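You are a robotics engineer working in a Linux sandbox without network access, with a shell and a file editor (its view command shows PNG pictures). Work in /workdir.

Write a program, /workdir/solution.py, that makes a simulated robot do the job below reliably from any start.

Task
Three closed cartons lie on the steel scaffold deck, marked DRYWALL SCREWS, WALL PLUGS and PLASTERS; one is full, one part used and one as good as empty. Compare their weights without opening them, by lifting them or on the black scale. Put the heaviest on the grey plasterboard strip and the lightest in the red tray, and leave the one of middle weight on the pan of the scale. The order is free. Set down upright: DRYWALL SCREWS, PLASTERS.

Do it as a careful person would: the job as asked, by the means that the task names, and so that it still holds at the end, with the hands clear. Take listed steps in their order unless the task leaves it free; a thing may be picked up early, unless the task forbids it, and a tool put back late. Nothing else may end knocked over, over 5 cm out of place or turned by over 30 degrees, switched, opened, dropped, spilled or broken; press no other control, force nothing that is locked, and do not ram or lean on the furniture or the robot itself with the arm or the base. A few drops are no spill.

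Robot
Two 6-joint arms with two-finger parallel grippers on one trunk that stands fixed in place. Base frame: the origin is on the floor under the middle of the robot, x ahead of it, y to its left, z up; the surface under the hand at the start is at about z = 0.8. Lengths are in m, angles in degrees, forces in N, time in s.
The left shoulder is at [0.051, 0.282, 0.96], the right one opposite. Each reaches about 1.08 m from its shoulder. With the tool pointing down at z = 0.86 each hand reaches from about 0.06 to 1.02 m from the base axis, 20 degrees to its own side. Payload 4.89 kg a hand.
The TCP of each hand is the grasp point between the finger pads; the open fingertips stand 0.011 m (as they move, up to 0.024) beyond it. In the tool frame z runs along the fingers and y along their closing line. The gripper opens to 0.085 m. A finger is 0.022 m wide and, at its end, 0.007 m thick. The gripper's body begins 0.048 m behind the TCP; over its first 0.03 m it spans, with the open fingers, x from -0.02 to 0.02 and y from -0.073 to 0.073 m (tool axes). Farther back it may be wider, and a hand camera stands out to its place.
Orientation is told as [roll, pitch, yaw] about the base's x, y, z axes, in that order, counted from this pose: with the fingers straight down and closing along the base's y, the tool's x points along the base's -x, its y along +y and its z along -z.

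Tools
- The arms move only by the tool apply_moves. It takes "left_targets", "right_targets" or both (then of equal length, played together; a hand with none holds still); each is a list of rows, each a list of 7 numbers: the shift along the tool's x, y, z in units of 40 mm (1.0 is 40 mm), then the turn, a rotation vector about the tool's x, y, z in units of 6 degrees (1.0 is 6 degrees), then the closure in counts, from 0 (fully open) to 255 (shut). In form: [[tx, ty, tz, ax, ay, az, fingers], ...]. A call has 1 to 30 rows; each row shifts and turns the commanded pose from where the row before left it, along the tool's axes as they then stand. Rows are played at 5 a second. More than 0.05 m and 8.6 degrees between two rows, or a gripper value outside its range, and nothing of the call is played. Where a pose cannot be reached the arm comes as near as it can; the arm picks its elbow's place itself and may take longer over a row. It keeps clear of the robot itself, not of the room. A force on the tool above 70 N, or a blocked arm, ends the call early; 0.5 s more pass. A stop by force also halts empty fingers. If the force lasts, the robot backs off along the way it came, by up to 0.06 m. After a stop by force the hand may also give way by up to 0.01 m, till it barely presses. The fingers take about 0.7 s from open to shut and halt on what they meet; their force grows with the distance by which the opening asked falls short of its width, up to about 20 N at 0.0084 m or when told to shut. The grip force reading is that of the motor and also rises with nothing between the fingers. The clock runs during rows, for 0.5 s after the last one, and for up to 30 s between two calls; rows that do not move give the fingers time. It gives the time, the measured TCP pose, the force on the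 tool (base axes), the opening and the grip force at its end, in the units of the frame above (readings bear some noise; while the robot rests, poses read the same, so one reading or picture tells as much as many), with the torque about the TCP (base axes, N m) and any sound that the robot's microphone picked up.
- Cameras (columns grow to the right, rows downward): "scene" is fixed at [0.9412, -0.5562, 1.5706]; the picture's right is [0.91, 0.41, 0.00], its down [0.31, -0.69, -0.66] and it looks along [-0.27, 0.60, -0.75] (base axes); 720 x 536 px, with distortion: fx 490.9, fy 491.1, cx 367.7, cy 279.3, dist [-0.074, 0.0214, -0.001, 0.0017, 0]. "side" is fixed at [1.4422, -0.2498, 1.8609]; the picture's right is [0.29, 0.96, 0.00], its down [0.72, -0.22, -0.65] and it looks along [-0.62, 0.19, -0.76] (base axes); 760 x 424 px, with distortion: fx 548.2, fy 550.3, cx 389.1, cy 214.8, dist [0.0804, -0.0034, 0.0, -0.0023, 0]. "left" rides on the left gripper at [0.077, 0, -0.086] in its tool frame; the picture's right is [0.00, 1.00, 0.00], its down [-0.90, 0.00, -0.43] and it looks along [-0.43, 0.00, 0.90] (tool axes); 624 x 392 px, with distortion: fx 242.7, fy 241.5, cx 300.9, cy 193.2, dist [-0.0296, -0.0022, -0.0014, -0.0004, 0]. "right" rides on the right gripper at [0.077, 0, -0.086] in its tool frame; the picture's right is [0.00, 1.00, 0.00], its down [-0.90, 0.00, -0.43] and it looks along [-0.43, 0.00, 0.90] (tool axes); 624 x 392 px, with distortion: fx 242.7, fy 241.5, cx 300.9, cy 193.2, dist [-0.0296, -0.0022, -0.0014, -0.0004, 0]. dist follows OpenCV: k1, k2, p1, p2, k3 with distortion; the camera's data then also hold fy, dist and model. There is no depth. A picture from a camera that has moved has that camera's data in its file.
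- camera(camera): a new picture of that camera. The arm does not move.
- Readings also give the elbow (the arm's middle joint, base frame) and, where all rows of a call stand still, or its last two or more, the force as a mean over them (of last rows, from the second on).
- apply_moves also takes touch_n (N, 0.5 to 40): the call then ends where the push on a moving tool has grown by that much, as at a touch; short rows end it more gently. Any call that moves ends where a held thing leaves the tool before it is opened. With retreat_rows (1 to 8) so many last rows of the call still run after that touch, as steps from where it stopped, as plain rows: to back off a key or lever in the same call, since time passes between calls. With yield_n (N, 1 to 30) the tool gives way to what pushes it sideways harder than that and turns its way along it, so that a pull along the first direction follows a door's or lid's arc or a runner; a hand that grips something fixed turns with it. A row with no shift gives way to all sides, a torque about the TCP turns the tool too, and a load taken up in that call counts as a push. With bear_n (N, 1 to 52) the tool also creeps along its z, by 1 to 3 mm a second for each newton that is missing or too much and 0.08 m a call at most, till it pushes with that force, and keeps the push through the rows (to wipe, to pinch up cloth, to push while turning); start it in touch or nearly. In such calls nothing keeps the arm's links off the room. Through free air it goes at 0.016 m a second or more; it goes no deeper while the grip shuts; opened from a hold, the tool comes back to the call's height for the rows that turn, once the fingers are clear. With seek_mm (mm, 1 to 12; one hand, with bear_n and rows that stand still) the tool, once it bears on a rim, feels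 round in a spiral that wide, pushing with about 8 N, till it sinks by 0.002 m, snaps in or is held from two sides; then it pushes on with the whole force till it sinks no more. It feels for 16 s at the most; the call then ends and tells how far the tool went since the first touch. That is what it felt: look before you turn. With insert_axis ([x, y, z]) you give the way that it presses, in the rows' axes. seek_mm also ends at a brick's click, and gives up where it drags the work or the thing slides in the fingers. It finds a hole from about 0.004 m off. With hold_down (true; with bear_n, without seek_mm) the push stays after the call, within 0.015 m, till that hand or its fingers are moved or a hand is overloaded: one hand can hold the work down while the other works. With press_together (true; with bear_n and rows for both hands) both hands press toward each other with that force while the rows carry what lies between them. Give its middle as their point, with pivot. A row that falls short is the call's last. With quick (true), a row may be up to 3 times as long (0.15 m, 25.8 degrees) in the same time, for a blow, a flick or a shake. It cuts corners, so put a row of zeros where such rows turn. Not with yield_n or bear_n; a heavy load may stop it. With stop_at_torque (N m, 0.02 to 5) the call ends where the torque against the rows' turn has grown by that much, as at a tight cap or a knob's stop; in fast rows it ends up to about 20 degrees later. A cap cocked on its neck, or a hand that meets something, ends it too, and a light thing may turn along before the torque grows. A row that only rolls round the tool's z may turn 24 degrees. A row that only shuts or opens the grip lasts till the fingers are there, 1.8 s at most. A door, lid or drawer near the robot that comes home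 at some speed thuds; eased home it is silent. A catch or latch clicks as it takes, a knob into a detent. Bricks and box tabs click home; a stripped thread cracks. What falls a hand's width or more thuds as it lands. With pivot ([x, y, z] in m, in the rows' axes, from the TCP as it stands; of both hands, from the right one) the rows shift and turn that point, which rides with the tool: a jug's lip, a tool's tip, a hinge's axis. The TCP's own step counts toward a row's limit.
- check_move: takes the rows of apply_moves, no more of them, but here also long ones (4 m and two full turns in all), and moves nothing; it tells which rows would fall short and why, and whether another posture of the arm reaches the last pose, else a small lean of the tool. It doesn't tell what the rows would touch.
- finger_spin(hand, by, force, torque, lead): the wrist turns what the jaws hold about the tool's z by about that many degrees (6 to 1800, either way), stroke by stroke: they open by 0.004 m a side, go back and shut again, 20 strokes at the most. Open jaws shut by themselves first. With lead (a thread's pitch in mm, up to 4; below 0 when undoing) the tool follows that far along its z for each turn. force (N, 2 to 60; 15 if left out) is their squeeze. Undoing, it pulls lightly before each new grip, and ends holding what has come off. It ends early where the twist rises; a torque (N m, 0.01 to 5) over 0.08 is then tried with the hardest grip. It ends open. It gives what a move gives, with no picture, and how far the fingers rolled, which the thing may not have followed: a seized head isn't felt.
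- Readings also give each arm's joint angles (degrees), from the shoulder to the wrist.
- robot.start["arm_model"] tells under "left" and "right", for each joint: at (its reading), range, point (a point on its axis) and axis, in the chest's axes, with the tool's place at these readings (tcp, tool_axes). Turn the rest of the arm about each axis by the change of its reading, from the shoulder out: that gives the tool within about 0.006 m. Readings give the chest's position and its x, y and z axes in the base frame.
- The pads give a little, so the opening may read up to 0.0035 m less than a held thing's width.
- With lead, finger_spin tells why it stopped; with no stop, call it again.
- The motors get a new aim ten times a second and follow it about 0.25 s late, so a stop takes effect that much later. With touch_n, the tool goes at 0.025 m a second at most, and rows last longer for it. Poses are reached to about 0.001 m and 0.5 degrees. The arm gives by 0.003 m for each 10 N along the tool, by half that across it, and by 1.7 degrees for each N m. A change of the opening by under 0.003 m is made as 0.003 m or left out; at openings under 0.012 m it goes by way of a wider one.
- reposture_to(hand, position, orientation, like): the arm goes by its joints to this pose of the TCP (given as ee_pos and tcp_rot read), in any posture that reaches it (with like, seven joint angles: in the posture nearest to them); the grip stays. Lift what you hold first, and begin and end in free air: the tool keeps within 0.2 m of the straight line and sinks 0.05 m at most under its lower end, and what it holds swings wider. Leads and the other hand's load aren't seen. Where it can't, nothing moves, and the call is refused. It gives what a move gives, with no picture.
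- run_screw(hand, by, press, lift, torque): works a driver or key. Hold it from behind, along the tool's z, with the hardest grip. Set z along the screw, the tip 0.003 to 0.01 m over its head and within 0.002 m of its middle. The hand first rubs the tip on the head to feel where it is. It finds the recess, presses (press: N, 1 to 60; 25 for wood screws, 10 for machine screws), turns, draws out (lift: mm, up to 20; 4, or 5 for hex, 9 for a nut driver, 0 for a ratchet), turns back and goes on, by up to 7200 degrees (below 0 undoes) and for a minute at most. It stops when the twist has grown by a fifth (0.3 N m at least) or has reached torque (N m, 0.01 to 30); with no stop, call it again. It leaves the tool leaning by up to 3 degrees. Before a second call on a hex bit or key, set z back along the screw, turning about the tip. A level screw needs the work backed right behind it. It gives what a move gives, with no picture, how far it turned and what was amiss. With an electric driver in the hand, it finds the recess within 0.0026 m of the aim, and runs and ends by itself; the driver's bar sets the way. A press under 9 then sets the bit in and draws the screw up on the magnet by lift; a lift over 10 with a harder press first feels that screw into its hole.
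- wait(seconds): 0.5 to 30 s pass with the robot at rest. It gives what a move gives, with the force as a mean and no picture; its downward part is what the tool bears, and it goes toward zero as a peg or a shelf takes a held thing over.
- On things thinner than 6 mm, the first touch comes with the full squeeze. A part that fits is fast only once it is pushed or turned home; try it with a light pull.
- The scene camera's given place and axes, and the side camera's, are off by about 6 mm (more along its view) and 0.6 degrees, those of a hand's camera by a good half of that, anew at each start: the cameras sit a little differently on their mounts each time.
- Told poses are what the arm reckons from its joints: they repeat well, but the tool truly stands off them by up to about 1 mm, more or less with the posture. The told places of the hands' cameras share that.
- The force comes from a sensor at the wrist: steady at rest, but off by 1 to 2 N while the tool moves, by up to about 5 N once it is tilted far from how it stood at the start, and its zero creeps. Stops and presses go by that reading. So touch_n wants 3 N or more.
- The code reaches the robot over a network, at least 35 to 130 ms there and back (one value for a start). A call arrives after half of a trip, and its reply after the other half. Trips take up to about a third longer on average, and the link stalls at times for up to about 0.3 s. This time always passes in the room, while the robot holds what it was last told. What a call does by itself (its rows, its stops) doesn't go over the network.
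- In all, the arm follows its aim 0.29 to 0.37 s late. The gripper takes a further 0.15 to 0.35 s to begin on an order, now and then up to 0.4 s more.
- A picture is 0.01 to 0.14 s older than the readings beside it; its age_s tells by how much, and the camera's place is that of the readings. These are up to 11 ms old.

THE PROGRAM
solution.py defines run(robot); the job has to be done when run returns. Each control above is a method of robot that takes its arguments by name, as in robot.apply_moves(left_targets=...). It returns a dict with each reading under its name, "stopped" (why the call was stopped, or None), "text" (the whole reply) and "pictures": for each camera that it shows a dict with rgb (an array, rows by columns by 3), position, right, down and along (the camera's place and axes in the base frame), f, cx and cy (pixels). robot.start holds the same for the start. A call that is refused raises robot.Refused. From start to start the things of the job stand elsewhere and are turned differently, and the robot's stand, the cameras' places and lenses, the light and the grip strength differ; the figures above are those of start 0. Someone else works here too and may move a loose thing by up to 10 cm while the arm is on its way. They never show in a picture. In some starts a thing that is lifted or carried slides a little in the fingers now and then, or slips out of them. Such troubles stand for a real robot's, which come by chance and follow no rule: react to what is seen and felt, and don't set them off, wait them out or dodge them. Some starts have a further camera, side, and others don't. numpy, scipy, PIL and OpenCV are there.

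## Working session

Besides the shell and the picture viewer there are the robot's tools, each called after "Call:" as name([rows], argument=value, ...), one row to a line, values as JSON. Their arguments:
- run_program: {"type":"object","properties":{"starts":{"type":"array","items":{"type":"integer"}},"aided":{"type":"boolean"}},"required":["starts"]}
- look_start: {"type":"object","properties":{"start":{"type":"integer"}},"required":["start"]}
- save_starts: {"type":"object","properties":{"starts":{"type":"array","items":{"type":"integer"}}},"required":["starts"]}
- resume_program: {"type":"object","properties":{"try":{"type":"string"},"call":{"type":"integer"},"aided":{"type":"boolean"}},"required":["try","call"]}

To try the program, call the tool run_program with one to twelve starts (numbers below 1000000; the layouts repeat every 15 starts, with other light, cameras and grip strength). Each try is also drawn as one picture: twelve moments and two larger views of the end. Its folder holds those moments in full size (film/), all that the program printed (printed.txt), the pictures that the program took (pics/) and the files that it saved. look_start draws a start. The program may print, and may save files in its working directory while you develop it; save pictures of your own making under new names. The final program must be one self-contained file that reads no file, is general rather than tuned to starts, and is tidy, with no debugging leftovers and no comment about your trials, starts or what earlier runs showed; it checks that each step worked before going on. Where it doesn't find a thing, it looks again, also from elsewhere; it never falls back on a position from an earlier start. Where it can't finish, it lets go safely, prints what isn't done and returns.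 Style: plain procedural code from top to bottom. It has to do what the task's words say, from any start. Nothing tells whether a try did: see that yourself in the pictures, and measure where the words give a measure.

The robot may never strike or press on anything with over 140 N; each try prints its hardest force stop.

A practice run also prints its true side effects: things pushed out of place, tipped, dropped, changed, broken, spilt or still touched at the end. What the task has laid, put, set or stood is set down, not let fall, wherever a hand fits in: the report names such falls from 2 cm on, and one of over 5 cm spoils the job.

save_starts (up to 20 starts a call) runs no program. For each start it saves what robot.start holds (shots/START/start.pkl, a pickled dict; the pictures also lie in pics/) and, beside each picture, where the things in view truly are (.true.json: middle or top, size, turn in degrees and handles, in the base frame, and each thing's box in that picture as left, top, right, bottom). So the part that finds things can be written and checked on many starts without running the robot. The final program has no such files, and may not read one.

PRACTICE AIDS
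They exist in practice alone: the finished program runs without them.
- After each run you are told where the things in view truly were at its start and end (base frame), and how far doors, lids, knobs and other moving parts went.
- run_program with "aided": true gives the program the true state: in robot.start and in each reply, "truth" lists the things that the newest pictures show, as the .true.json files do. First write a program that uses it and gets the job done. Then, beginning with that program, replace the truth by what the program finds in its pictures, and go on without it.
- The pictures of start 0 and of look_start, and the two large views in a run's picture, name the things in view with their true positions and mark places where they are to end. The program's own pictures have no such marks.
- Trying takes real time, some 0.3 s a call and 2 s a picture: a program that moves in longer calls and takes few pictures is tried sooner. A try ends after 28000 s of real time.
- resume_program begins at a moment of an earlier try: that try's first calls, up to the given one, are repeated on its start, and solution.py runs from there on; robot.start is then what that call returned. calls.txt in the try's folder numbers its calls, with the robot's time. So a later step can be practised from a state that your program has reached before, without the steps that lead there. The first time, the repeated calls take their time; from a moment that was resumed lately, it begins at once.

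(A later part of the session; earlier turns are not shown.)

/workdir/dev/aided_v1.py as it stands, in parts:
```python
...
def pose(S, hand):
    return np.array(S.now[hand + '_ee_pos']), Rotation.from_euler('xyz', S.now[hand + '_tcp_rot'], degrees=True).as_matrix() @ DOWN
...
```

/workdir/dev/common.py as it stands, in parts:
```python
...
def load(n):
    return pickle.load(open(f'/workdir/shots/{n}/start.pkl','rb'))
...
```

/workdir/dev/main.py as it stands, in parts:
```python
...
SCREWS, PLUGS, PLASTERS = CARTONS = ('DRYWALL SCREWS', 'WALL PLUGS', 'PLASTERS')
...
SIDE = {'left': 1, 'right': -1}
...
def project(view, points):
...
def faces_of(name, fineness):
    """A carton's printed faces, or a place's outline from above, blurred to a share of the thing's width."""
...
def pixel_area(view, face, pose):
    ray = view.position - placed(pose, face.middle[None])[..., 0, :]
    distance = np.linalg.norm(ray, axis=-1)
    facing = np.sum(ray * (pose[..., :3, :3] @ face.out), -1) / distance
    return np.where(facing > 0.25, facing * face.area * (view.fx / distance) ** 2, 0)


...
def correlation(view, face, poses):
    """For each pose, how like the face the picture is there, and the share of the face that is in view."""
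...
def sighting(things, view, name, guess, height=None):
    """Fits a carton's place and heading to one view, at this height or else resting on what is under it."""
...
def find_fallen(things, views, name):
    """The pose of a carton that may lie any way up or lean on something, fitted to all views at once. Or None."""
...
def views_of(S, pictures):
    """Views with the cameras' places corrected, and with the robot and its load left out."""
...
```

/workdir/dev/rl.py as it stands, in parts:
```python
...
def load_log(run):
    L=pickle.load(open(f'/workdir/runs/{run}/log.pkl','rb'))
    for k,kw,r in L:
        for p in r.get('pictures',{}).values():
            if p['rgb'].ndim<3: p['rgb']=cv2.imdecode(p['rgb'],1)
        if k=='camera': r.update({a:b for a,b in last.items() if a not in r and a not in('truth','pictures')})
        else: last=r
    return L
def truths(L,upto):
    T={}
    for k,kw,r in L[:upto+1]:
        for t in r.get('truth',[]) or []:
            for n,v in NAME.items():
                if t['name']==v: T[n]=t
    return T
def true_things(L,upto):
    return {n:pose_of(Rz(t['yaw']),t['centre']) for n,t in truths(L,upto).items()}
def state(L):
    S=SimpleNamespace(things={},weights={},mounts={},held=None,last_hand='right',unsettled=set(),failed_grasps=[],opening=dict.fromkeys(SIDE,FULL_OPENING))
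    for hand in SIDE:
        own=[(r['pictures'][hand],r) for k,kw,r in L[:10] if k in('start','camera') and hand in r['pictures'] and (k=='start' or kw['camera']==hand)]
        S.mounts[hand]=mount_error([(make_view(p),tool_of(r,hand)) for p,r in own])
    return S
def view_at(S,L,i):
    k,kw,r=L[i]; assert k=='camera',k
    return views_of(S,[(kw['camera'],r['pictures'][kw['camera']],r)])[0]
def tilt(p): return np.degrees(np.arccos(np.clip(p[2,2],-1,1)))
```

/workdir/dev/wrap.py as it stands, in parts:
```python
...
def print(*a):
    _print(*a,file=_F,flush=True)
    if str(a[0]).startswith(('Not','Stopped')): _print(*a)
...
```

```bash
cd /workdir; awk '/SCENARIO/{f=1} f' runs/009_start50/trace.txt | grep -v "go_to_station\|load_on" | sed 's/| WALL P.*//' | grep -n "" | sed -n '150,290p' | grep -v "PLASTE \[\|<approach\|LOOK_CL\|let_go" | sed 's/the force on the tool changed.*//; s/DRYWALL //' | cut -c1-190 | head -75
```

```text
150:  221 487.7 l set_jaws<pick_up [0.5604, 0.0171, 0.9245] [-0.1, 45.1, -29.3] F [-0.1, 2.6, 0.8] w 0.0737 34.1 held [2. 0. 3.] tilt 90  
151:  222 489.9 l move<travel<carry [0.5604, 0.0173, 1.0198] [-0.1, 44.9, -29.3] F [-0.3, 2.9, -10.6] w 0.0737 33.4 held [ 2. -0.  3.] tilt 90  
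152:  223 496.1 l move<travel<carry [0.7927, -0.0252, 1.0196] [0.5, -44.6, 59.3] F [0.0, 0.7, -11.4] w 0.0737 34.4 held [28. -1. 20.] tilt 35  
153:  227 501.8 l move<lower [0.7929, -0.0252, 0.9227] [-0.1, -45.6, 59.7] F [-0.4, -0.3, -9.4] w 0.0737 34.4 held [31. -0. 22.] tilt 37 stopped in row 23 (left hand): 
154:LOWER 0.0667 0.0s
155:  228 503.9 l move<travel<put_down [0.7925, -0.0249, 1.0199] [0.0, -45.4, 59.6] F [-0.1, 0.3, -12.2] w 0.0737 34.0 held [31. -0. 21.] tilt 38  
156:  229 510.3 l move<travel<put_down [0.5607, 0.0184, 1.0214] [-0.1, 44.9, -29.5] F [-0.3, 3.3, -9.9] w 0.0737 33.9 held [31.  0. 22.] tilt 129  
157:  230 515.0 l move<lower [0.558, 0.0182, 0.9383] [-0.1, 45.0, -29.5] F [-0.4, 3.0, -9.8] w 0.0737 34.0 held [27. -0. 22.] tilt 125  
158:  231 517.1 l move<lower [0.5588, 0.0178, 0.9311] [0.0, 45.0, -29.4] F [-0.7, 3.0, -8.8] w 0.0737 33.8 held [28. -0. 22.] tilt 125 stopped in row 8 (left hand): 
159:LOWER 0.0070 0.0s
160:PUT_DOWN False 0.4s
163:SURVEY DRYWAL [ 2.3 -2.1  0. ] y179.1 t180/180 
164:NEXT_JOB SCREWS left -> None goal [ 0.577 -0.001  0.865] tool [ -0. -45. -30.] cost 32.00 grasp [ 0.008  0.    -0.034] room 0.0555 1.0s
169:  249 563.3 l move<pick_up [0.5944, -0.0032, 0.9118] [0.0, 45.0, -30.1] F [-0.4, 2.9, 1.1] w 0.0853 0.0   
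170:  250 567.3 l move<pick_up [0.5933, -0.0028, 0.8743] [0.0, 45.0, -30.1] F [-0.6, 2.7, 1.4] w 0.0853 0.1   
171:  252 570.0 l set_jaws<pick_up [0.5936, -0.0026, 0.8745] [0.1, 45.0, -30.1] F [-0.3, 3.2, 1.5] w 0.0745 10.8   
172:  253 571.1 l set_jaws<pick_up [0.5938, -0.0027, 0.8747] [0.1, 44.9, -30.1] F [-0.2, 3.0, 0.8] w 0.0737 34.1 held [ 1. -0.  2.] tilt 180  
173:  254 573.6 l move<travel<carry [0.5925, -0.0021, 0.9942] [0.1, 44.8, -30.1] F [-0.5, 3.5, -10.1] w 0.0737 34.0 held [1. 0. 2.] tilt 180  
174:  255 577.8 l move<travel<carry [0.546, 0.0178, 0.9936] [-0.3, -44.7, -29.7] F [-0.5, -1.8, -11.4] w 0.0737 33.6 held [ 2. -0.  3.] tilt 92  
175:  256 583.5 l move<lower [0.5495, 0.0156, 0.8871] [-0.2, -45.0, -29.8] F [-0.3, -1.6, -11.1] w 0.0737 33.3 held [2. 1. 3.] tilt 93  
176:  257 585.8 l move<lower [0.5483, 0.016, 0.878] [0.0, -45.3, -29.9] F [-1.0, -1.5, -8.5] w 0.0737 33.3 held [2. 0. 2.] tilt 92 stopped in row 9 (left hand): 
177:LOWER 0.0050 0.0s
180:SURVEY DRYWAL [ 1.9 -1.3  0. ] y33.9 t90/90 
181:NEXT_JOB SCREWS right -> plasterboard strip goal [0.823 0.026 0.856] tool [ -0. -45.  60.] cost 4.92 grasp [-0.051  0.     0.   ] room 0.0975 0.1s
186:  276 633.0 r move<pick_up [0.5793, -0.0012, 0.9616] [-0.2, 45.2, -29.4] F [1.4, -1.3, 0.8] w 0.0853 0.0   
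187:  277 637.5 r move<pick_up [0.5787, -0.0008, 0.9165] [-0.1, 44.8, -29.4] F [1.0, -1.2, 0.9] w 0.0853 0.0   
188:   !! moved SCREWS [0.577, 0.0, 0.865] 90.0 -> [0.577, 0.0, 0.865] -120.0 90 apply_moves
189:  279 640.9 r set_jaws<pick_up [0.5794, -0.0014, 0.9179] [-0.2, 44.6, -29.5] F [0.0, -1.8, 3.7] w 0.0745 10.7   
190:  280 642.2 r set_jaws<pick_up [0.5797, -0.0014, 0.9181] [-0.1, 44.5, -29.4] F [-1.2, -1.3, 7.0] w 0.0737 33.9 held [ 1. -0.  4.] tilt 90  
191:  281 644.3 r move<travel<carry [0.5793, -0.0012, 1.0114] [-0.2, 44.6, -29.6] F [1.3, -1.4, -10.8] w 0.0737 33.1 held [1. 0. 3.] tilt 90  
192:  282 651.6 r move<travel<carry [0.7969, -0.0171, 1.0127] [0.6, -45.1, 59.3] F [-1.4, 0.3, -10.5] w 0.0737 33.6 held [11.  1. 14.] tilt 18  
193:  286 658.0 r move<lower [0.7963, -0.0186, 0.8981] [0.0, -45.4, 59.8] F [-1.1, 0.9, -8.5] w 0.0737 33.5 held [14. -0. 16.] tilt 22 stopped in row 27 (right hand): 
194:LOWER 0.0421 0.0s
195:  287 660.3 r move<travel<put_down [0.7962, -0.0183, 1.0125] [-0.3, -45.2, 59.9] F [-1.3, 0.4, -11.4] w 0.0737 33.2 held [16. -0. 18.] tilt 24  
196:  288 667.4 r move<travel<put_down [0.5793, -0.001, 1.0126] [0.2, 44.9, -29.3] F [1.4, -1.1, -10.9] w 0.0737 34.1 held [16. -0. 18.] tilt 115  
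197:  289 669.6 r move<lower [0.5796, -0.0007, 0.9882] [-0.1, 45.1, -29.5] F [1.6, -1.2, -10.8] w 0.0737 33.2 held [12. -0. 19.] tilt 113 stopped in row 8 (right hand): 
198:LOWER 0.0721 0.0s
199:PUT_DOWN False 0.4s
202:SURVEY DRYWAL [ 1.3 -1.1  0. ] y-148.8 t90/90 
203:NEXT_JOB SCREWS right -> plasterboard strip goal [0.823 0.026 0.856] tool [ -0. -45.  60.] cost 4.75 grasp [-0.051  0.     0.   ] room 0.0975 0.1s
208:  307 714.0 r move<pick_up [0.5422, 0.0211, 0.9625] [-0.5, 45.1, -29.4] F [1.2, -1.2, 0.8] w 0.0853 0.1   
209:  308 718.6 r move<pick_up [0.543, 0.0206, 0.9164] [0.2, 45.2, -28.9] F [1.2, -1.3, 0.9] w 0.0853 0.1   
210:  310 721.2 r set_jaws<pick_up [0.5434, 0.0206, 0.9177] [-0.1, 44.9, -29.2] F [-0.1, -1.0, 4.0] w 0.0748 11.4   
211:  311 723.3 r set_jaws<pick_up [0.5438, 0.0204, 0.9179] [0.0, 44.8, -29.2] F [1.3, -0.1, 5.9] w 0.0737 33.5 held [1. 0. 4.] tilt 90  
212:  312 725.4 r move<travel<carry [0.544, 0.0196, 1.0106] [0.3, 44.9, -28.9] F [1.6, -1.3, -11.0] w 0.0737 33.4 held [2. 0. 4.] tilt 90  
213:  313 731.5 r move<travel<carry [0.7966, -0.0171, 1.0119] [0.4, -44.7, 59.7] F [-1.9, 0.2, -10.3] w 0.0737 33.5 held [12. -0. 14.] tilt 19  
214:  317 737.9 r move<lower [0.7971, -0.0175, 0.8981] [-0.2, -45.7, 59.6] F [-0.9, 1.0, -8.3] w 0.0737 33.0 held [15.  0. 17.] tilt 22 stopped in row 27 (right hand): 
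215:LOWER 0.0421 0.0s
216:  318 740.4 r move<travel<put_down [0.7968, -0.0163, 1.013] [-0.3, -45.2, 59.7] F [-1.2, 0.1, -10.8] w 0.0737 32.8 held [16.  0. 17.] tilt 24  
217:  319 746.5 r move<travel<put_down [0.5429, 0.0214, 1.0138] [0.6, 44.9, -28.5] F [1.2, -1.5, -10.4] w 0.0737 33.5 held [17. -0. 17.] tilt 115  
218:  320 751.3 r move<lower [0.541, 0.0202, 0.93] [-0.5, 45.3, -29.6] F [1.3, -1.5, -9.9] w 0.0737 33.0 held [17. -0. 17.] tilt 116  
219:  321 752.9 r move<lower [0.5419, 0.0203, 0.9274] [-0.5, 45.5, -29.5] F [0.5, -2.1, -7.1] w 0.0737 33.1 held [17. -0. 18.] tilt 116 stopped in row 5 (right hand): 
220:LOWER 0.0113 0.0s
221:PUT_DOWN False 0.4s
223:   !! moved SCREWS [0.429, 0.169, 0.054] 64.0 -> [0.54, 0.221, 0.04] 43.0 0 apply_moves
225:SURVEY DRYWAL [ 412.7 -468.9  807.8] y-138.3 t123/0 
226:NEXT_JOB PLASTERS right -> None goal [ 0.677 -0.201  0.83 ] tool [ 0.  0. -0.] cost 23.16 grasp [0.    0.    0.005] room 0.0128 1.1s
231:  339 800.6 r move<pick_up [0.8345, -0.24, 0.8973] [-0.2, -0.2, -0.2] F [0.1, -0.4, 0.7] w 0.0543 0.0   
232:  340 805.7 r move<pick_up [0.8347, -0.2404, 0.841] [0.2, -0.4, 0.3] F [-0.2, -0.3, 0.8] w 0.0543 0.0   
233:  342 808.4 r set_jaws<pick_up [0.8348, -0.2405, 0.8411] [0.2, -0.4, 0.2] F [-0.1, -0.3, 0.9] w 0.0397 6.8   
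234:  343 810.5 r move<travel<carry [0.835, -0.2407, 0.9257] [0.4, -0.1, 0.3] F [-0.1, -0.2, -0.9] w 0.0397 6.4 held [1. 1. 1.] tilt 0  
235:  344 813.0 r move<travel<carry [0.6774, -0.2003, 0.9252] [0.0, -0.2, -0.2] F [1.0, -0.3, -0.1] w 0.0392 10.4 held [1. 0. 6.] tilt 0  
236:  345 814.4 r move<lower [0.6774, -0.2006, 0.909] [0.0, -0.1, -0.2] F [0.1, -0.4, 0.8] w 0.0373 0.0 held [-10.  -0.  74.] tilt 0 stopped in row 5 (right hand): the held thing left the to
237:LOWER 0.0735 0.0s
238:PUT_DOWN False 0.0s
241:SURVEY DRYWAL [ 402.2 -446.   819.9] y-124.0 t119/0 
242:NEXT_JOB PLASTERS right -> red tray goal [ 0.835 -0.241  0.835] tool [0. 0. 0.] cost 0.17 grasp [0.    0.    0.005] room 0.0158 0.1s
247:  363 867.6 r move<pick_up [0.6898, -0.201, 0.8922] [-0.4, 0.2, -2.7] F [0.1, -0.4, 0.3] w 0.054 0.0   
248:  364 872.7 r move<pick_up [0.6901, -0.201, 0.8351] [0.1, 0.0, -2.7] F [0.4, -0.5, 0.6] w 0.054 0.0   
249:  366 875.4 r set_jaws<pick_up [0.6901, -0.2009, 0.8353] [0.1, 0.0, -2.7] F [0.0, -0.4, 1.0] w 0.0397 7.1   
250:  367 877.5 r move<travel<carry [0.6899, -0.2009, 0.9254] [0.1, 0.0, -2.7] F [0.1, -0.6, -0.9] w 0.0397 6.8 held [ 2. -0. -0.] tilt 0  
251:  368 880.0 r move<travel<carry [0.8342, -0.2409, 0.9257] [-0.1, -0.1, 0.3] F [-0.5, -0.3, 0.1] w 0.0397 7.3 held [ 2. -0. -1.] tilt 0  
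252:  372 884.9 r move<lower [0.8349, -0.2411, 0.8554] [-0.1, -0.1, 0.8] F [0.3, -0.2, 0.3] w 0.0397 7.8 held [ 2.  0. -0.] tilt 0  
253:  373 887.9 r move<lower [0.8345, -0.2412, 0.8391] [0.0, -0.1, 0.8] F [0.5, -0.2, 1.5] w 0.0397 9.5 held [ 2.  0. -0.] tilt 0 stopped in row 12 (right hand): 
254:LOWER -0.0014 0.0s
```

```bash
cd /workdir; grep -E "SURVEY|NEXT|SCEN|!!|False" runs/009_start45/trace.txt | cut -c1-220 | head -24; cat > dev/t10.py <<'E'
"""list the surveys of a run: picture indices"""
from rl import *
import sys
def surveys(L):
    out=[];cur=[]
    for i,(k,kw,r) in enumerate(L):
        if k=='camera':
            c=kw['camera']
            if c in SIDE and r[c+'_ee_pos'][2]>1.04 and r[c+'_width']>0.084: cur.append(i)
            elif c not in SIDE and len(cur)>=4: cur.append(i)
            elif cur: out.append(cur); cur=[]
        elif cur and L[cur[-1]][1]['camera'] not in SIDE: out.append(cur); cur=[]
    if cur: out.append(cur)
    return [c for c in out if len(c)>=5]
if __name__=='__main__':
  for run in sys.argv[1:]:
    L=load_log(run)
    for idx in surveys(L):
        T=truths(L,idx[-1]); print(run,idx,[(n[:6],T[n]['centre'],T[n]['tilt']) for n in CARTONS if T[n]['tilt']>2])
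E
cd dev; python t10.py 009_start45 009_start50 009_start41 009_start52 009_start53 009_start63 008_start39 007_start39 | cut -c1-170
```

```text
SURVEY DRYWAL [-2.6  0.6  0. ] y0.2 t0/0 | WALL P [-2.   0.6  0. ] y-0.7 t0/0 | PLASTE [-0.9  1.1  0. ] y-0.8 t0/0 | plaste [-1.7 -1.1 -2. ] y1.2 t0/1 | scale [0.1 0.7 0. ] y0.2 t0/0 | red tr [0.4 0.3 0. ] y0.5 t0/0 15.1
SCENARIO set PLASTERS ('on', 'red tray', 0.0, 0.085, 90)
SURVEY DRYWAL [-2.3  0.4  0. ] y0.2 t0/0 | WALL P [-2.2  0.7  0. ] y-0.6 t0/0 | PLASTE [-186.2  -81.4   -2. ] y-98.0 t78/90 | plaste [-1.7 -1.1 -2. ] y1.2 t0/1 | scale [0.1 0.7 0. ] y0.2 t0/0 | red tr [0.4 0.3 0. ] y0.5 
NEXT_JOB DRYWALL SCREWS right -> None goal [ 0.674 -0.043  0.84 ] tool [0. 0. 2.] cost 0.01 grasp [0.   0.   0.01] room 0.0345 0.0s
NEXT_JOB WALL PLUGS right -> None goal [ 0.685 -0.215  0.83 ] tool [ 0.  0. 89.] cost 2.22 grasp [0. 0. 0.] room 0.0127 0.0s
LOOK_CLOSELY False WALL P [-1.3  1.6  0. ] y-0.7 t0/0 | DRYWAL [0.2 0.2 0. ] y-0.0 t0/0 | PLASTE [-188.3  -77.4   -2. ] y-95.9 t78/90 0.2s
SURVEY DRYWAL [-2.1  0.7  0. ] y-0.0 t0/0 | WALL P [-2.1  0.6  0. ] y-0.3 t0/0 | PLASTE [-186.3  -80.1    0.7] y-94.1 t73/90 | plaste [-1.7 -1.1 -2. ] y1.2 t0/1 | scale [0.1 0.7 0. ] y0.2 t0/0 | red tr [0.4 0.3 0. ] y0.5
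APPROACH False 22.1s
NEXT_JOB WALL PLUGS right -> None goal [ 0.684 -0.216  0.83 ] tool [ 0.  0. 90.] cost 2.62 grasp [0.    0.    0.008] room 0.0103 0.0s
LOOK_CLOSELY False WALL P [-2.1  0.6  0. ] y-0.3 t0/0 | DRYWAL [-2.1  0.7  0. ] y-0.0 t0/0 | PLASTE [-186.3  -80.1    0.7] y-94.1 t73/90 0.3s
SURVEY DRYWAL [-1.6  0.5  0. ] y-0.0 t0/0 | WALL P [-1.9  0.5  0. ] y-0.7 t0/0 | PLASTE [-193.6  -56.8   16.3] y-108.4 t68/90 | plaste [-1.7 -1.1 -2. ] y1.2 t0/1 | scale [0.1 0.7 0. ] y0.2 t0/0 | red tr [0.4 0.3 0. ] y0.
APPROACH False 22.7s
NEXT_JOB WALL PLUGS right -> None goal [ 0.684 -0.217  0.83 ] tool [ 0.  0. 89.] cost 3.42 grasp [0.    0.    0.024] room 0.0101 0.0s
NEXT_JOB WALL PLUGS right -> None goal [0.67 0.09 0.83] tool [ 0.  0. 90.] cost 18.79 grasp [0.    0.    0.024] room 0.0078 0.7s
PUT_DOWN False 0.0s
SURVEY DRYWAL [-2.2  0.8  0. ] y-0.0 t0/0 | WALL P [-0.9  0.6  0. ] y0.2 t0/0 | PLASTE [-192.4  -72.7    6.6] y-92.9 t68/90 | plaste [-1.7 -1.1 -2. ] y1.2 t0/1 | scale [0.1 0.7 0. ] y0.2 t0/0 | red tr [0.4 0.3 0. ] y0.5 
NEXT_JOB WALL PLUGS right -> None goal [0.63 0.09 0.83] tool [  0.   0. -90.] cost 18.34 grasp [0.    0.    0.016] room 0.0109 0.7s
LOOK_CLOSELY False WALL P [-0.9  0.6  0. ] y0.2 t0/0 | DRYWAL [-2.2  0.8  0. ] y-0.0 t0/0 | PLASTE [-192.4  -72.7    6.6] y-92.9 t68/90 0.3s
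SURVEY DRYWAL [-2.9  0.8  0. ] y-0.0 t0/0 | WALL P [-0.9  0.5  0. ] y0.2 t0/0 | PLASTE [-193.7  -70.8    9.4] y-92.7 t67/90 | plaste [-1.7 -1.1 -2. ] y1.2 t0/1 | scale [0.1 0.7 0. ] y0.2 t0/0 | red tr [0.4 0.3 0. ] y0.5 
APPROACH False 27.1s
NEXT_JOB WALL PLUGS right -> None goal [0.63 0.09 0.83] tool [  0.   0. -90.] cost 18.34 grasp [0.    0.    0.016] room 0.0114 0.7s
LOOK_CLOSELY False WALL P [-0.9  0.5  0. ] y0.2 t0/0 | DRYWAL [-2.9  0.8  0. ] y-0.0 t0/0 | PLASTE [-193.7  -70.8    9.4] y-92.7 t67/90 0.3s
SURVEY DRYWAL [-1.5  0.8  0. ] y-0.0 t0/0 | WALL P [-1.1  0.5  0. ] y0.2 t0/0 | PLASTE [-197.9  -55.6   15.8] y-106.4 t67/90 | plaste [-1.7 -1.1 -2. ] y1.2 t0/1 | scale [0.1 0.7 0. ] y0.2 t0/0 | red tr [0.4 0.3 0. ] y0.5
APPROACH False 26.6s
009_start45 [2, 4, 6, 8, 9, 10] []
009_start45 [32, 34, 36, 38, 39, 40] [('PLASTE', [0.878, -0.15, 0.84], 90)]
009_start45 [65, 67, 69, 71, 72, 73] [('PLASTE', [0.878, -0.15, 0.84], 90)]
009_start45 [78, 80, 82, 84, 85, 86] [('PLASTE', [0.878, -0.15, 0.84], 90)]
009_start45 [121, 123, 125, 127, 128, 129] [('PLASTE', [0.878, -0.15, 0.84], 90)]
009_start45 [134, 136, 138, 140, 141, 142] [('PLASTE', [0.878, -0.15, 0.84], 90)]
009_start45 [147, 149, 151, 153, 154, 155] [('PLASTE', [0.878, -0.15, 0.84], 90)]
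009_start45 [187, 189, 191, 193, 194, 195] [('PLASTE', [0.878, -0.15, 0.84], 90)]
009_start45 [217, 219, 221, 223, 224, 225] [('PLASTE', [0.878, -0.15, 0.84], 90)]
009_start45 [230, 232, 234, 236, 237, 238] [('PLASTE', [0.878, -0.15, 0.84], 90)]
009_start45 [243, 245, 247, 249, 250, 251] [('PLASTE', [0.878, -0.15, 0.84], 90)]
009_start45 [256, 258, 260, 262, 263, 264] [('PLASTE', [0.878, -0.15, 0.84], 90)]
009_start45 [269, 271, 273, 275, 276, 277] [('PLASTE', [0.878, -0.15, 0.84], 90)]
009_start45 [290, 292, 294, 296, 297, 298] [('PLASTE', [0.878, -0.15, 0.84], 90)]
009_start45 [303, 305, 307, 309, 310, 311] [('PLASTE', [0.878, -0.15, 0.84], 90)]
009_start45 [316, 318, 320, 322, 323, 324] [('PLASTE', [0.878, -0.15, 0.84], 90)]
009_start45 [329, 331, 333, 335, 336, 337] [('PLASTE', [0.878, -0.15, 0.84], 90)]
009_start45 [342, 344, 346, 348, 349, 350] [('PLASTE', [0.878, -0.15, 0.84], 90)]
009_start45 [355, 357, 359, 361, 362, 363] [('PLASTE', [0.878, -0.15, 0.84], 90)]
009_start45 [368, 370, 372, 374, 375, 376] [('PLASTE', [0.878, -0.15, 0.84], 90)]
009_start45 [408, 410, 412, 414, 415, 416] [('PLASTE', [0.878, -0.15, 0.84], 90)]
009_start45 [421, 423, 425, 427, 428, 429] [('PLASTE', [0.878, -0.15, 0.84], 90)]
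009_start45 [434, 436, 438, 440, 441, 442] [('PLASTE', [0.878, -0.15, 0.84], 90)]
009_start45 [447, 449, 451, 453, 454, 455] [('PLASTE', [0.878, -0.15, 0.84], 90)]
009_start45 [460, 462, 464, 466, 467, 468] [('PLASTE', [0.878, -0.15, 0.84], 90)]
009_start45 [473, 475, 477, 479, 480, 481] [('PLASTE', [0.878, -0.15, 0.84], 90)]
009_start45 [486, 488, 490, 492, 493, 494] [('PLASTE', [0.878, -0.15, 0.84], 90)]
009_start45 [499, 501, 503, 505, 506, 507] [('PLASTE', [0.878, -0.15, 0.84], 90)]
009_start45 [512, 514, 516, 518, 519, 520] [('PLASTE', [0.878, -0.15, 0.84], 90)]
009_start45 [525, 527, 529, 531, 532, 533] [('PLASTE', [0.878, -0.15, 0.84], 90)]
009_start45 [538, 540, 542, 544, 545, 546] [('PLASTE', [0.878, -0.15, 0.84], 90)]
009_start45 [551, 553, 555, 557, 558, 559] [('PLASTE', [0.878, -0.15, 0.84], 90)]
009_start45 [564, 566, 568, 570, 571, 572] [('PLASTE', [0.878, -0.15, 0.84], 90)]
009_start45 [577, 579, 581, 583, 584, 585] [('PLASTE', [0.878, -0.15, 0.84], 90)]
009_start45 [590, 592, 594, 596, 597, 598] [('PLASTE', [0.878, -0.15, 0.84], 90)]
009_start45 [603, 605, 607, 609, 610, 611] [('PLASTE', [0.878, -0.15, 0.84], 90)]
009_start45 [616, 618, 620, 622, 623, 624] [('PLASTE', [0.878, -0.15, 0.84], 90)]
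009_start50 [2, 4, 6, 8, 9, 10] []
009_start50 [33, 35, 37, 39, 40, 41] [('DRYWAL', [0.559, 0.02, 0.837], 90)]
009_start50 [116, 118, 120, 122, 123, 124] [('DRYWAL', [0.56, 0.024, 0.837], 90)]
009_start50 [183, 185, 187, 189, 190, 191] [('DRYWAL', [0.558, 0.019, 0.865], 90)]
009_start50 [203, 205, 207, 209, 210, 211] [('DRYWAL', [0.558, 0.019, 0.865], 90)]
009_start50 [235, 237, 239, 241, 242, 243] [('DRYWAL', [0.585, 0.003, 0.84], 180)]
009_start50 [262, 264, 266, 268, 269, 270] [('DRYWAL', [0.577, 0.0, 0.865], 90)]
009_start50 [293, 295, 297, 299, 300, 301] [('DRYWAL', [0.541, 0.022, 0.865], 90)]
009_start50 [325, 327, 329, 331, 332, 333] []
009_start50 [349, 351, 353, 355, 356, 357] []
009_start50 [434, 436, 438, 440, 441, 442] []
009_start50 [475, 477, 479, 481, 482, 483] []
009_start50 [485, 487, 489, 491, 492, 493] []
009_start50 [525, 527, 529, 531, 532, 533] []
009_start50 [614, 616, 618, 620, 621, 622] []
009_start50 [624, 626, 628, 630, 631, 632] []
009_start50 [666, 668, 670, 672, 673, 674] []
009_start50 [750, 752, 754, 756, 757, 758] []
009_start50 [792, 794, 796, 798, 799, 800] []
009_start50 [813, 815, 817, 819, 820, 821] []
009_start50 [823, 825, 827, 829, 830, 831] []
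009_start50 [845, 847, 849, 851, 852, 853] []
009_start50 [868, 870, 872, 874, 875, 876] []
009_start50 [878, 880, 882, 884, 885, 886] []
009_start50 [899, 901, 903, 905, 906, 907] []
009_start50 [920, 922, 924, 926, 927, 928] []
009_start41 [2, 4, 6, 8, 9, 10] []
009_start41 [32, 34, 36, 38, 39, 40] []
009_start41 [164, 166, 168, 170, 171, 172] []
009_start52 [2, 4, 6, 8, 9, 10] []
009_start52 [18, 20, 22, 24, 25, 26] []
009_start52 [48, 50, 52, 54, 55, 56] []
009_start52 [131, 133, 135, 137, 138, 139] []
009_start52 [194, 196, 198, 200, 201, 202] []
009_start52 [218, 220, 222, 224, 225, 226] []
009_start52 [249, 251, 253, 255, 256, 257] []
009_start53 [2, 4, 6, 8, 9, 10] []
009_start53 [33, 35, 37, 39, 40, 41] [('DRYWAL', [0.832, -0.009, 0.85], 11)]
009_start53 [105, 107, 109, 111, 112, 113] [('DRYWAL', [0.827, -0.006, 0.85], 10)]
009_start53 [167, 169, 171, 173, 174, 175] []
009_start53 [212, 214, 216, 218, 219, 220] []
009_start53 [256, 258, 260, 262, 263, 264] []
009_start63 [2, 4, 6, 8, 9, 10] []
009_start63 [34, 36, 38, 40, 41, 42] [('WALL P', [0.504, 0.334, 0.84], 18)]
009_start63 [44, 46, 48, 50, 51, 52] [('WALL P', [0.504, 0.334, 0.84], 18)]
009_start63 [176, 178, 180, 182, 183, 184] []
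008_start39 [2, 4, 6, 8, 9, 10] []
008_start39 [85, 87, 89, 91, 92, 93] []
008_start39 [98, 100, 102, 104, 105, 106] []
008_start39 [159, 161, 163, 165, 166, 167] [('PLASTE', [0.821, 0.247, 0.82], 90)]
008_start39 [181, 183, 185, 187, 188, 189] [('PLASTE', [0.851, 0.213, 0.82], 90)]
008_start39 [207, 209, 211, 213, 214, 215] [('PLASTE', [0.707, 0.132, 0.84], 90)]
008_start39 [238, 240, 242, 244, 245, 246] []
007_start39 [2, 4, 6, 8, 9, 10] []
007_start39 [87, 89, 91, 93, 94, 95] []
007_start39 [105, 107, 109, 111, 112, 113] []
007_start39 [123, 125, 127, 129, 130, 131] []
007_start39 [141, 143, 145, 147, 148, 149] []
007_start39 [222, 224, 226, 228, 229, 230] []
007_start39 [240, 242, 244, 246, 247, 248] []
007_start39 [258, 260, 262, 264, 265, 266] []
007_start39 [276, 278, 280, 282, 283, 284] []
```

```bash
cd /workdir/dev; cat > t11.py <<'E'
from rl import *
import sys
L=load_log(sys.argv[1]); idx=eval(sys.argv[2]); name=eval(sys.argv[3])
S=state(L); T=truths(L,idx[-1]); c=np.array(T[name]['centre'])
tiles=[]
for i in idx:
    v=view_at(S,L,i); rgb=L[i][2]['pictures'][L[i][1]['camera']]['rgb']
    u=project(v,c[None])[0]; r=0.13*v.fx/np.linalg.norm(c-v.position)
    M=np.array([[160/r,0,160-160*u[0]/r],[0,160/r,160-160*u[1]/r]],float)
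    tiles.append(cv2.warpAffine(rgb,M,(320,320),flags=cv2.INTER_CUBIC))
while len(tiles)%3: tiles.append(0*tiles[0])
cv2.imwrite('a.jpg',np.vstack([np.hstack(tiles[k:k+3]) for k in range(0,len(tiles),3)])[...,::-1])
E
python t11.py 009_start45 "[32,34,36,38,39,40]" PLASTERS
```

```text
(no output)
```

View /workdir/dev/a.jpg

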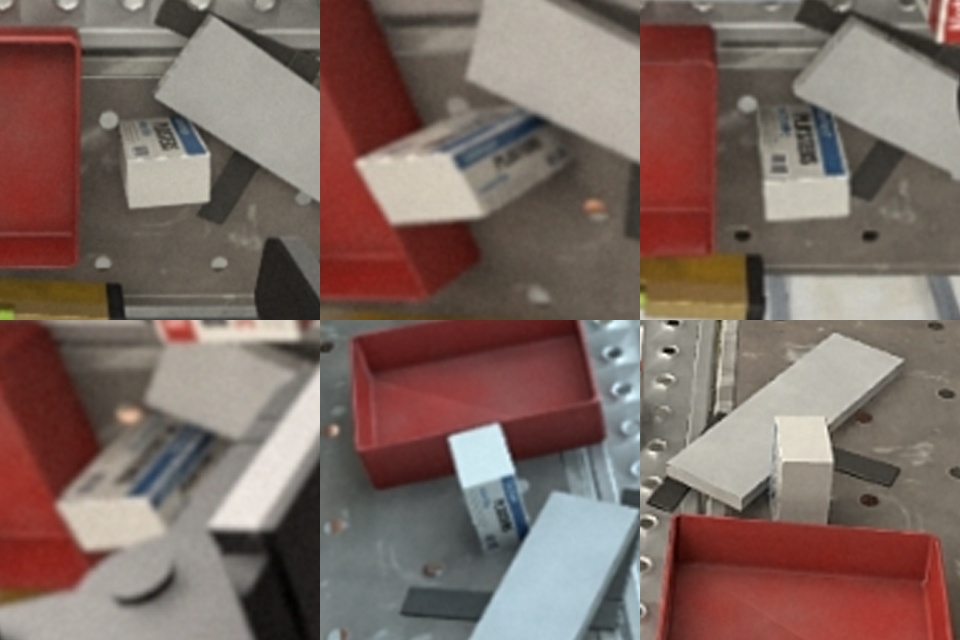

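```bash
cd /workdir/dev; cat > t12.py <<'E'
"""find_fallen on logged surveys"""
from rl import *
from t10 import surveys
import main as M, sys, time
CASES=[('009_start45',1,PLASTERS),('009_start45',2,PLASTERS),('009_start45',4,PLASTERS),('009_start50',1,SCREWS),('009_start50',3,SCREWS),('009_start50',5,SCREWS),('009_start50',6,SCREWS),('009_start50',7,SCREWS),
 ('009_start50',8,SCREWS),('009_start50',9,SCREWS),('009_start50',10,SCREWS),('009_start50',12,SCREWS),('009_start52',1,PLUGS),('009_start52',2,PLUGS),('009_start53',1,SCREWS),('009_start63',1,PLUGS),('009_start63',2,PLUGS),
 ('008_start39',3,PLASTERS),('008_start39',4,PLASTERS),('008_start39',5,PLASTERS),('008_start39',2,PLASTERS),('009_start41',1,SCREWS)]
import os
if not os.path.exists('cases.pkl'):
    out=[];cache={}
    for run,k,name in CASES:
        if run not in cache:
            L=load_log(run); S=state(L); sv=surveys(L); idx=sv[0]; T=true_things(L,idx[-1]); views=[view_at(S,L,i) for i in idx]
            for v in views:
                if v.camera not in SIDE:
                    S.mounts[v.camera]=np.mean([T[n][:3,3]-s.pose[:3,3] for n in CARTONS for s in [sighting(T,v,n,T[n])] if s],0)
            cache={run:(L,S,sv)}
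        L,S,sv=cache[run]; idx=sv[k]
        out.append((run,k,name,S.mounts,[(L[i][1]['camera'],L[i][2]['pictures'][L[i][1]['camera']],{a:b for a,b in L[i][2].items() if a!='pictures'}) for i in idx],true_things(L,idx[-1]),truths(L,idx[-1])))
    pickle.dump(out,open('cases.pkl','wb'))
cases=pickle.load(open('cases.pkl','rb'))
_bs=M.best_supported; last=[None]
def bs(s,*a):
    r=_bs(s,*a); last[0]=r; return r
M.best_supported=bs
if __name__=='__main__':
  for run,k,name,mounts,pics,things,T in cases[int(sys.argv[1])::2]:
    S=SimpleNamespace(mounts=mounts,held=None); views=views_of(S,pics)
    others={n:p for n,p in things.items() if n!=name}
    t0=time.time(); p=find_fallen(others,views,name)
    msg='None' if p is None else '%s t%.0f/%d'%(np.round(1000*(p[:3,3]-T[name]['centre'])),tilt(p),T[name]['tilt'])
    det='' if p is None else ' '.join('%s:%s'%(v.camera[:2],','.join('%.2f/%d'%(l[0],s[0]*a) for f in faces_of(name,32) for a in [pixel_area(v,f,p)] for l,s in [correlation(v,f,p[None])] if a*s[0]>150)) for v in views)
    print(run[4:],k,name[:6],msg,[round(s.evidence) for s in last[0]],det,'%.0fs'%(time.time()-t0),flush=True)
E
python -c "import t12"; (python t12.py 0 > o0.txt & python t12.py 1 > o1.txt; wait); sort o0.txt o1.txt
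```

```text
start39 2 PLASTE [ 1. -0.  0.] t0/0 [17, 17, 14, 10, 26, 14] le:0.92/1319 ri:0.60/376,0.62/605 le:0.86/581 ri:0.44/256,0.48/502 sc:0.61/1258,0.22/1200 si:0.67/284,0.65/390 16s
start39 3 PLASTE [ 2. -1.  0.] t90/90 [18, 11, 9, 27, 7, 8] le:0.90/1675 ri:0.58/452 le:0.82/739 ri:0.45/315 sc:0.40/706,0.53/2057 si:0.63/383 15s
start39 4 PLASTE [ 2. -1.  0.] t90/90 [17, 11, 9, 27, 6, 8] le:0.89/1552 ri:0.66/498 le:0.84/664 ri:0.46/272 sc:0.38/666,0.54/1977 si:0.64/407 15s
start39 5 PLASTE [ 0. -1.  0.] t90/90 [9, 5, 14, 4, 7] le: ri:0.82/625 le:0.72/467 ri:0.63/250 sc:0.73/721,0.55/522 si:0.82/422 14s
start41 1 DRYWAL [-1. -1.  0.] t0/0 [31, 24, 23, 22, 17] ri:0.95/1830,0.77/594 le:0.91/1159,0.64/1001 ri:0.95/2799,0.42/852 le:0.91/1795,0.71/1199 sc:0.90/2318 si:0.88/1260,0.31/547 14s
start45 1 PLASTE [-186.  -81.   -2.] t78/90 [12, 10, 5] ri:0.66/2139 le: ri:0.73/1410 le:0.74/420 sc:0.67/530 si:0.54/804 15s
start45 2 PLASTE [-185.  -82.   -1.] t73/90 [12, 11, 5, 7] ri:0.63/2088 le: ri:0.74/1444 le:0.76/436 sc:0.14/160,0.64/518 si:-0.04/223,0.50/765 16s
start45 4 PLASTE [-192.  -73.    7.] t68/90 [9, 8, 3] ri:-0.28/528,0.46/2064 le: ri:0.71/1527 le:0.79/412 sc:-0.24/219,0.44/438 si:-0.28/245,0.33/786 15s
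start50 1 DRYWAL [ 1. -1.  1.] t90/90 [24, 23, 27, 17] ri:0.66/400 le: ri:0.93/2500 le:0.94/2873 sc:0.89/1843 si:0.79/1280,0.92/1263 14s
start50 10 DRYWAL [ 411. -455.  799.] t116/0 [15, 6, 7] ri:0.72/3503 le:0.65/1011 ri:-0.26/520,0.65/1580 le: sc:0.50/1043 si:-0.11/1882 13s
start50 12 DRYWAL None [15]  13s
start50 3 DRYWAL [ 1. -1.  0.] t90/90 [14, 18, 14] le: ri: le:0.56/872 ri:0.83/1563 sc:0.86/2411 si:0.86/1330 15s
start50 5 DRYWAL [ 2. -2.  0.] t180/180 [13, 17] le:0.72/777 ri: le: ri:0.82/1348 sc:0.85/2242 si: 15s
start50 6 DRYWAL [ 1. -1.  0.] t90/90 [14, 17, 14] le:0.62/370 ri:0.83/608 le:0.46/844 ri:0.83/1531 sc:0.86/2364 si:0.87/1354 15s
start50 7 DRYWAL [ 1. -1.  0.] t90/90 [11, 18, 14] ri: le: ri:0.76/1512 le:0.63/952 sc:0.86/2412 si:0.86/1317 15s
start50 8 DRYWAL [ 413. -469.  808.] t123/0 [15, 6, 6] ri:0.74/3633 le:0.61/1044 ri:0.64/1652 le: sc:0.49/1347 si:-0.07/1388 15s
start50 9 DRYWAL [ 402. -446.  820.] t119/0 [16, 6] ri:0.75/3757 le:0.55/699 ri:0.40/493,0.57/1570 le: sc:0.56/549 si:0.00/1945 13s
start52 1 WALL P [0. 0. 0.] t0/0 [25, 21, 20, 8, 21, 16] ri:0.90/3795 le:0.87/355,0.69/982 ri:0.89/2353 le:0.74/899,0.57/722 sc:0.90/2042 si:0.70/553,0.65/701 5s
start52 2 WALL P [ 1. -0. -0.] t0/0 [38, 30, 16, 23, 21] ri:0.91/2556,0.87/879 le:0.90/3304,0.91/1296 ri:0.91/1562,0.87/1254 le:0.81/1564 sc:0.95/1989,0.52/736 si:0.88/913,0.91/729 5s
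start53 1 DRYWAL [ 0. -1. -1.] t11/11 [34, 23, 29] ri:0.95/2605 le:0.93/2087,0.81/1962 ri: le: sc:0.87/3891 si:0.77/751,0.74/1094 13s
start63 1 WALL P None [22]  3s
start63 2 WALL P None [24]  4s
```

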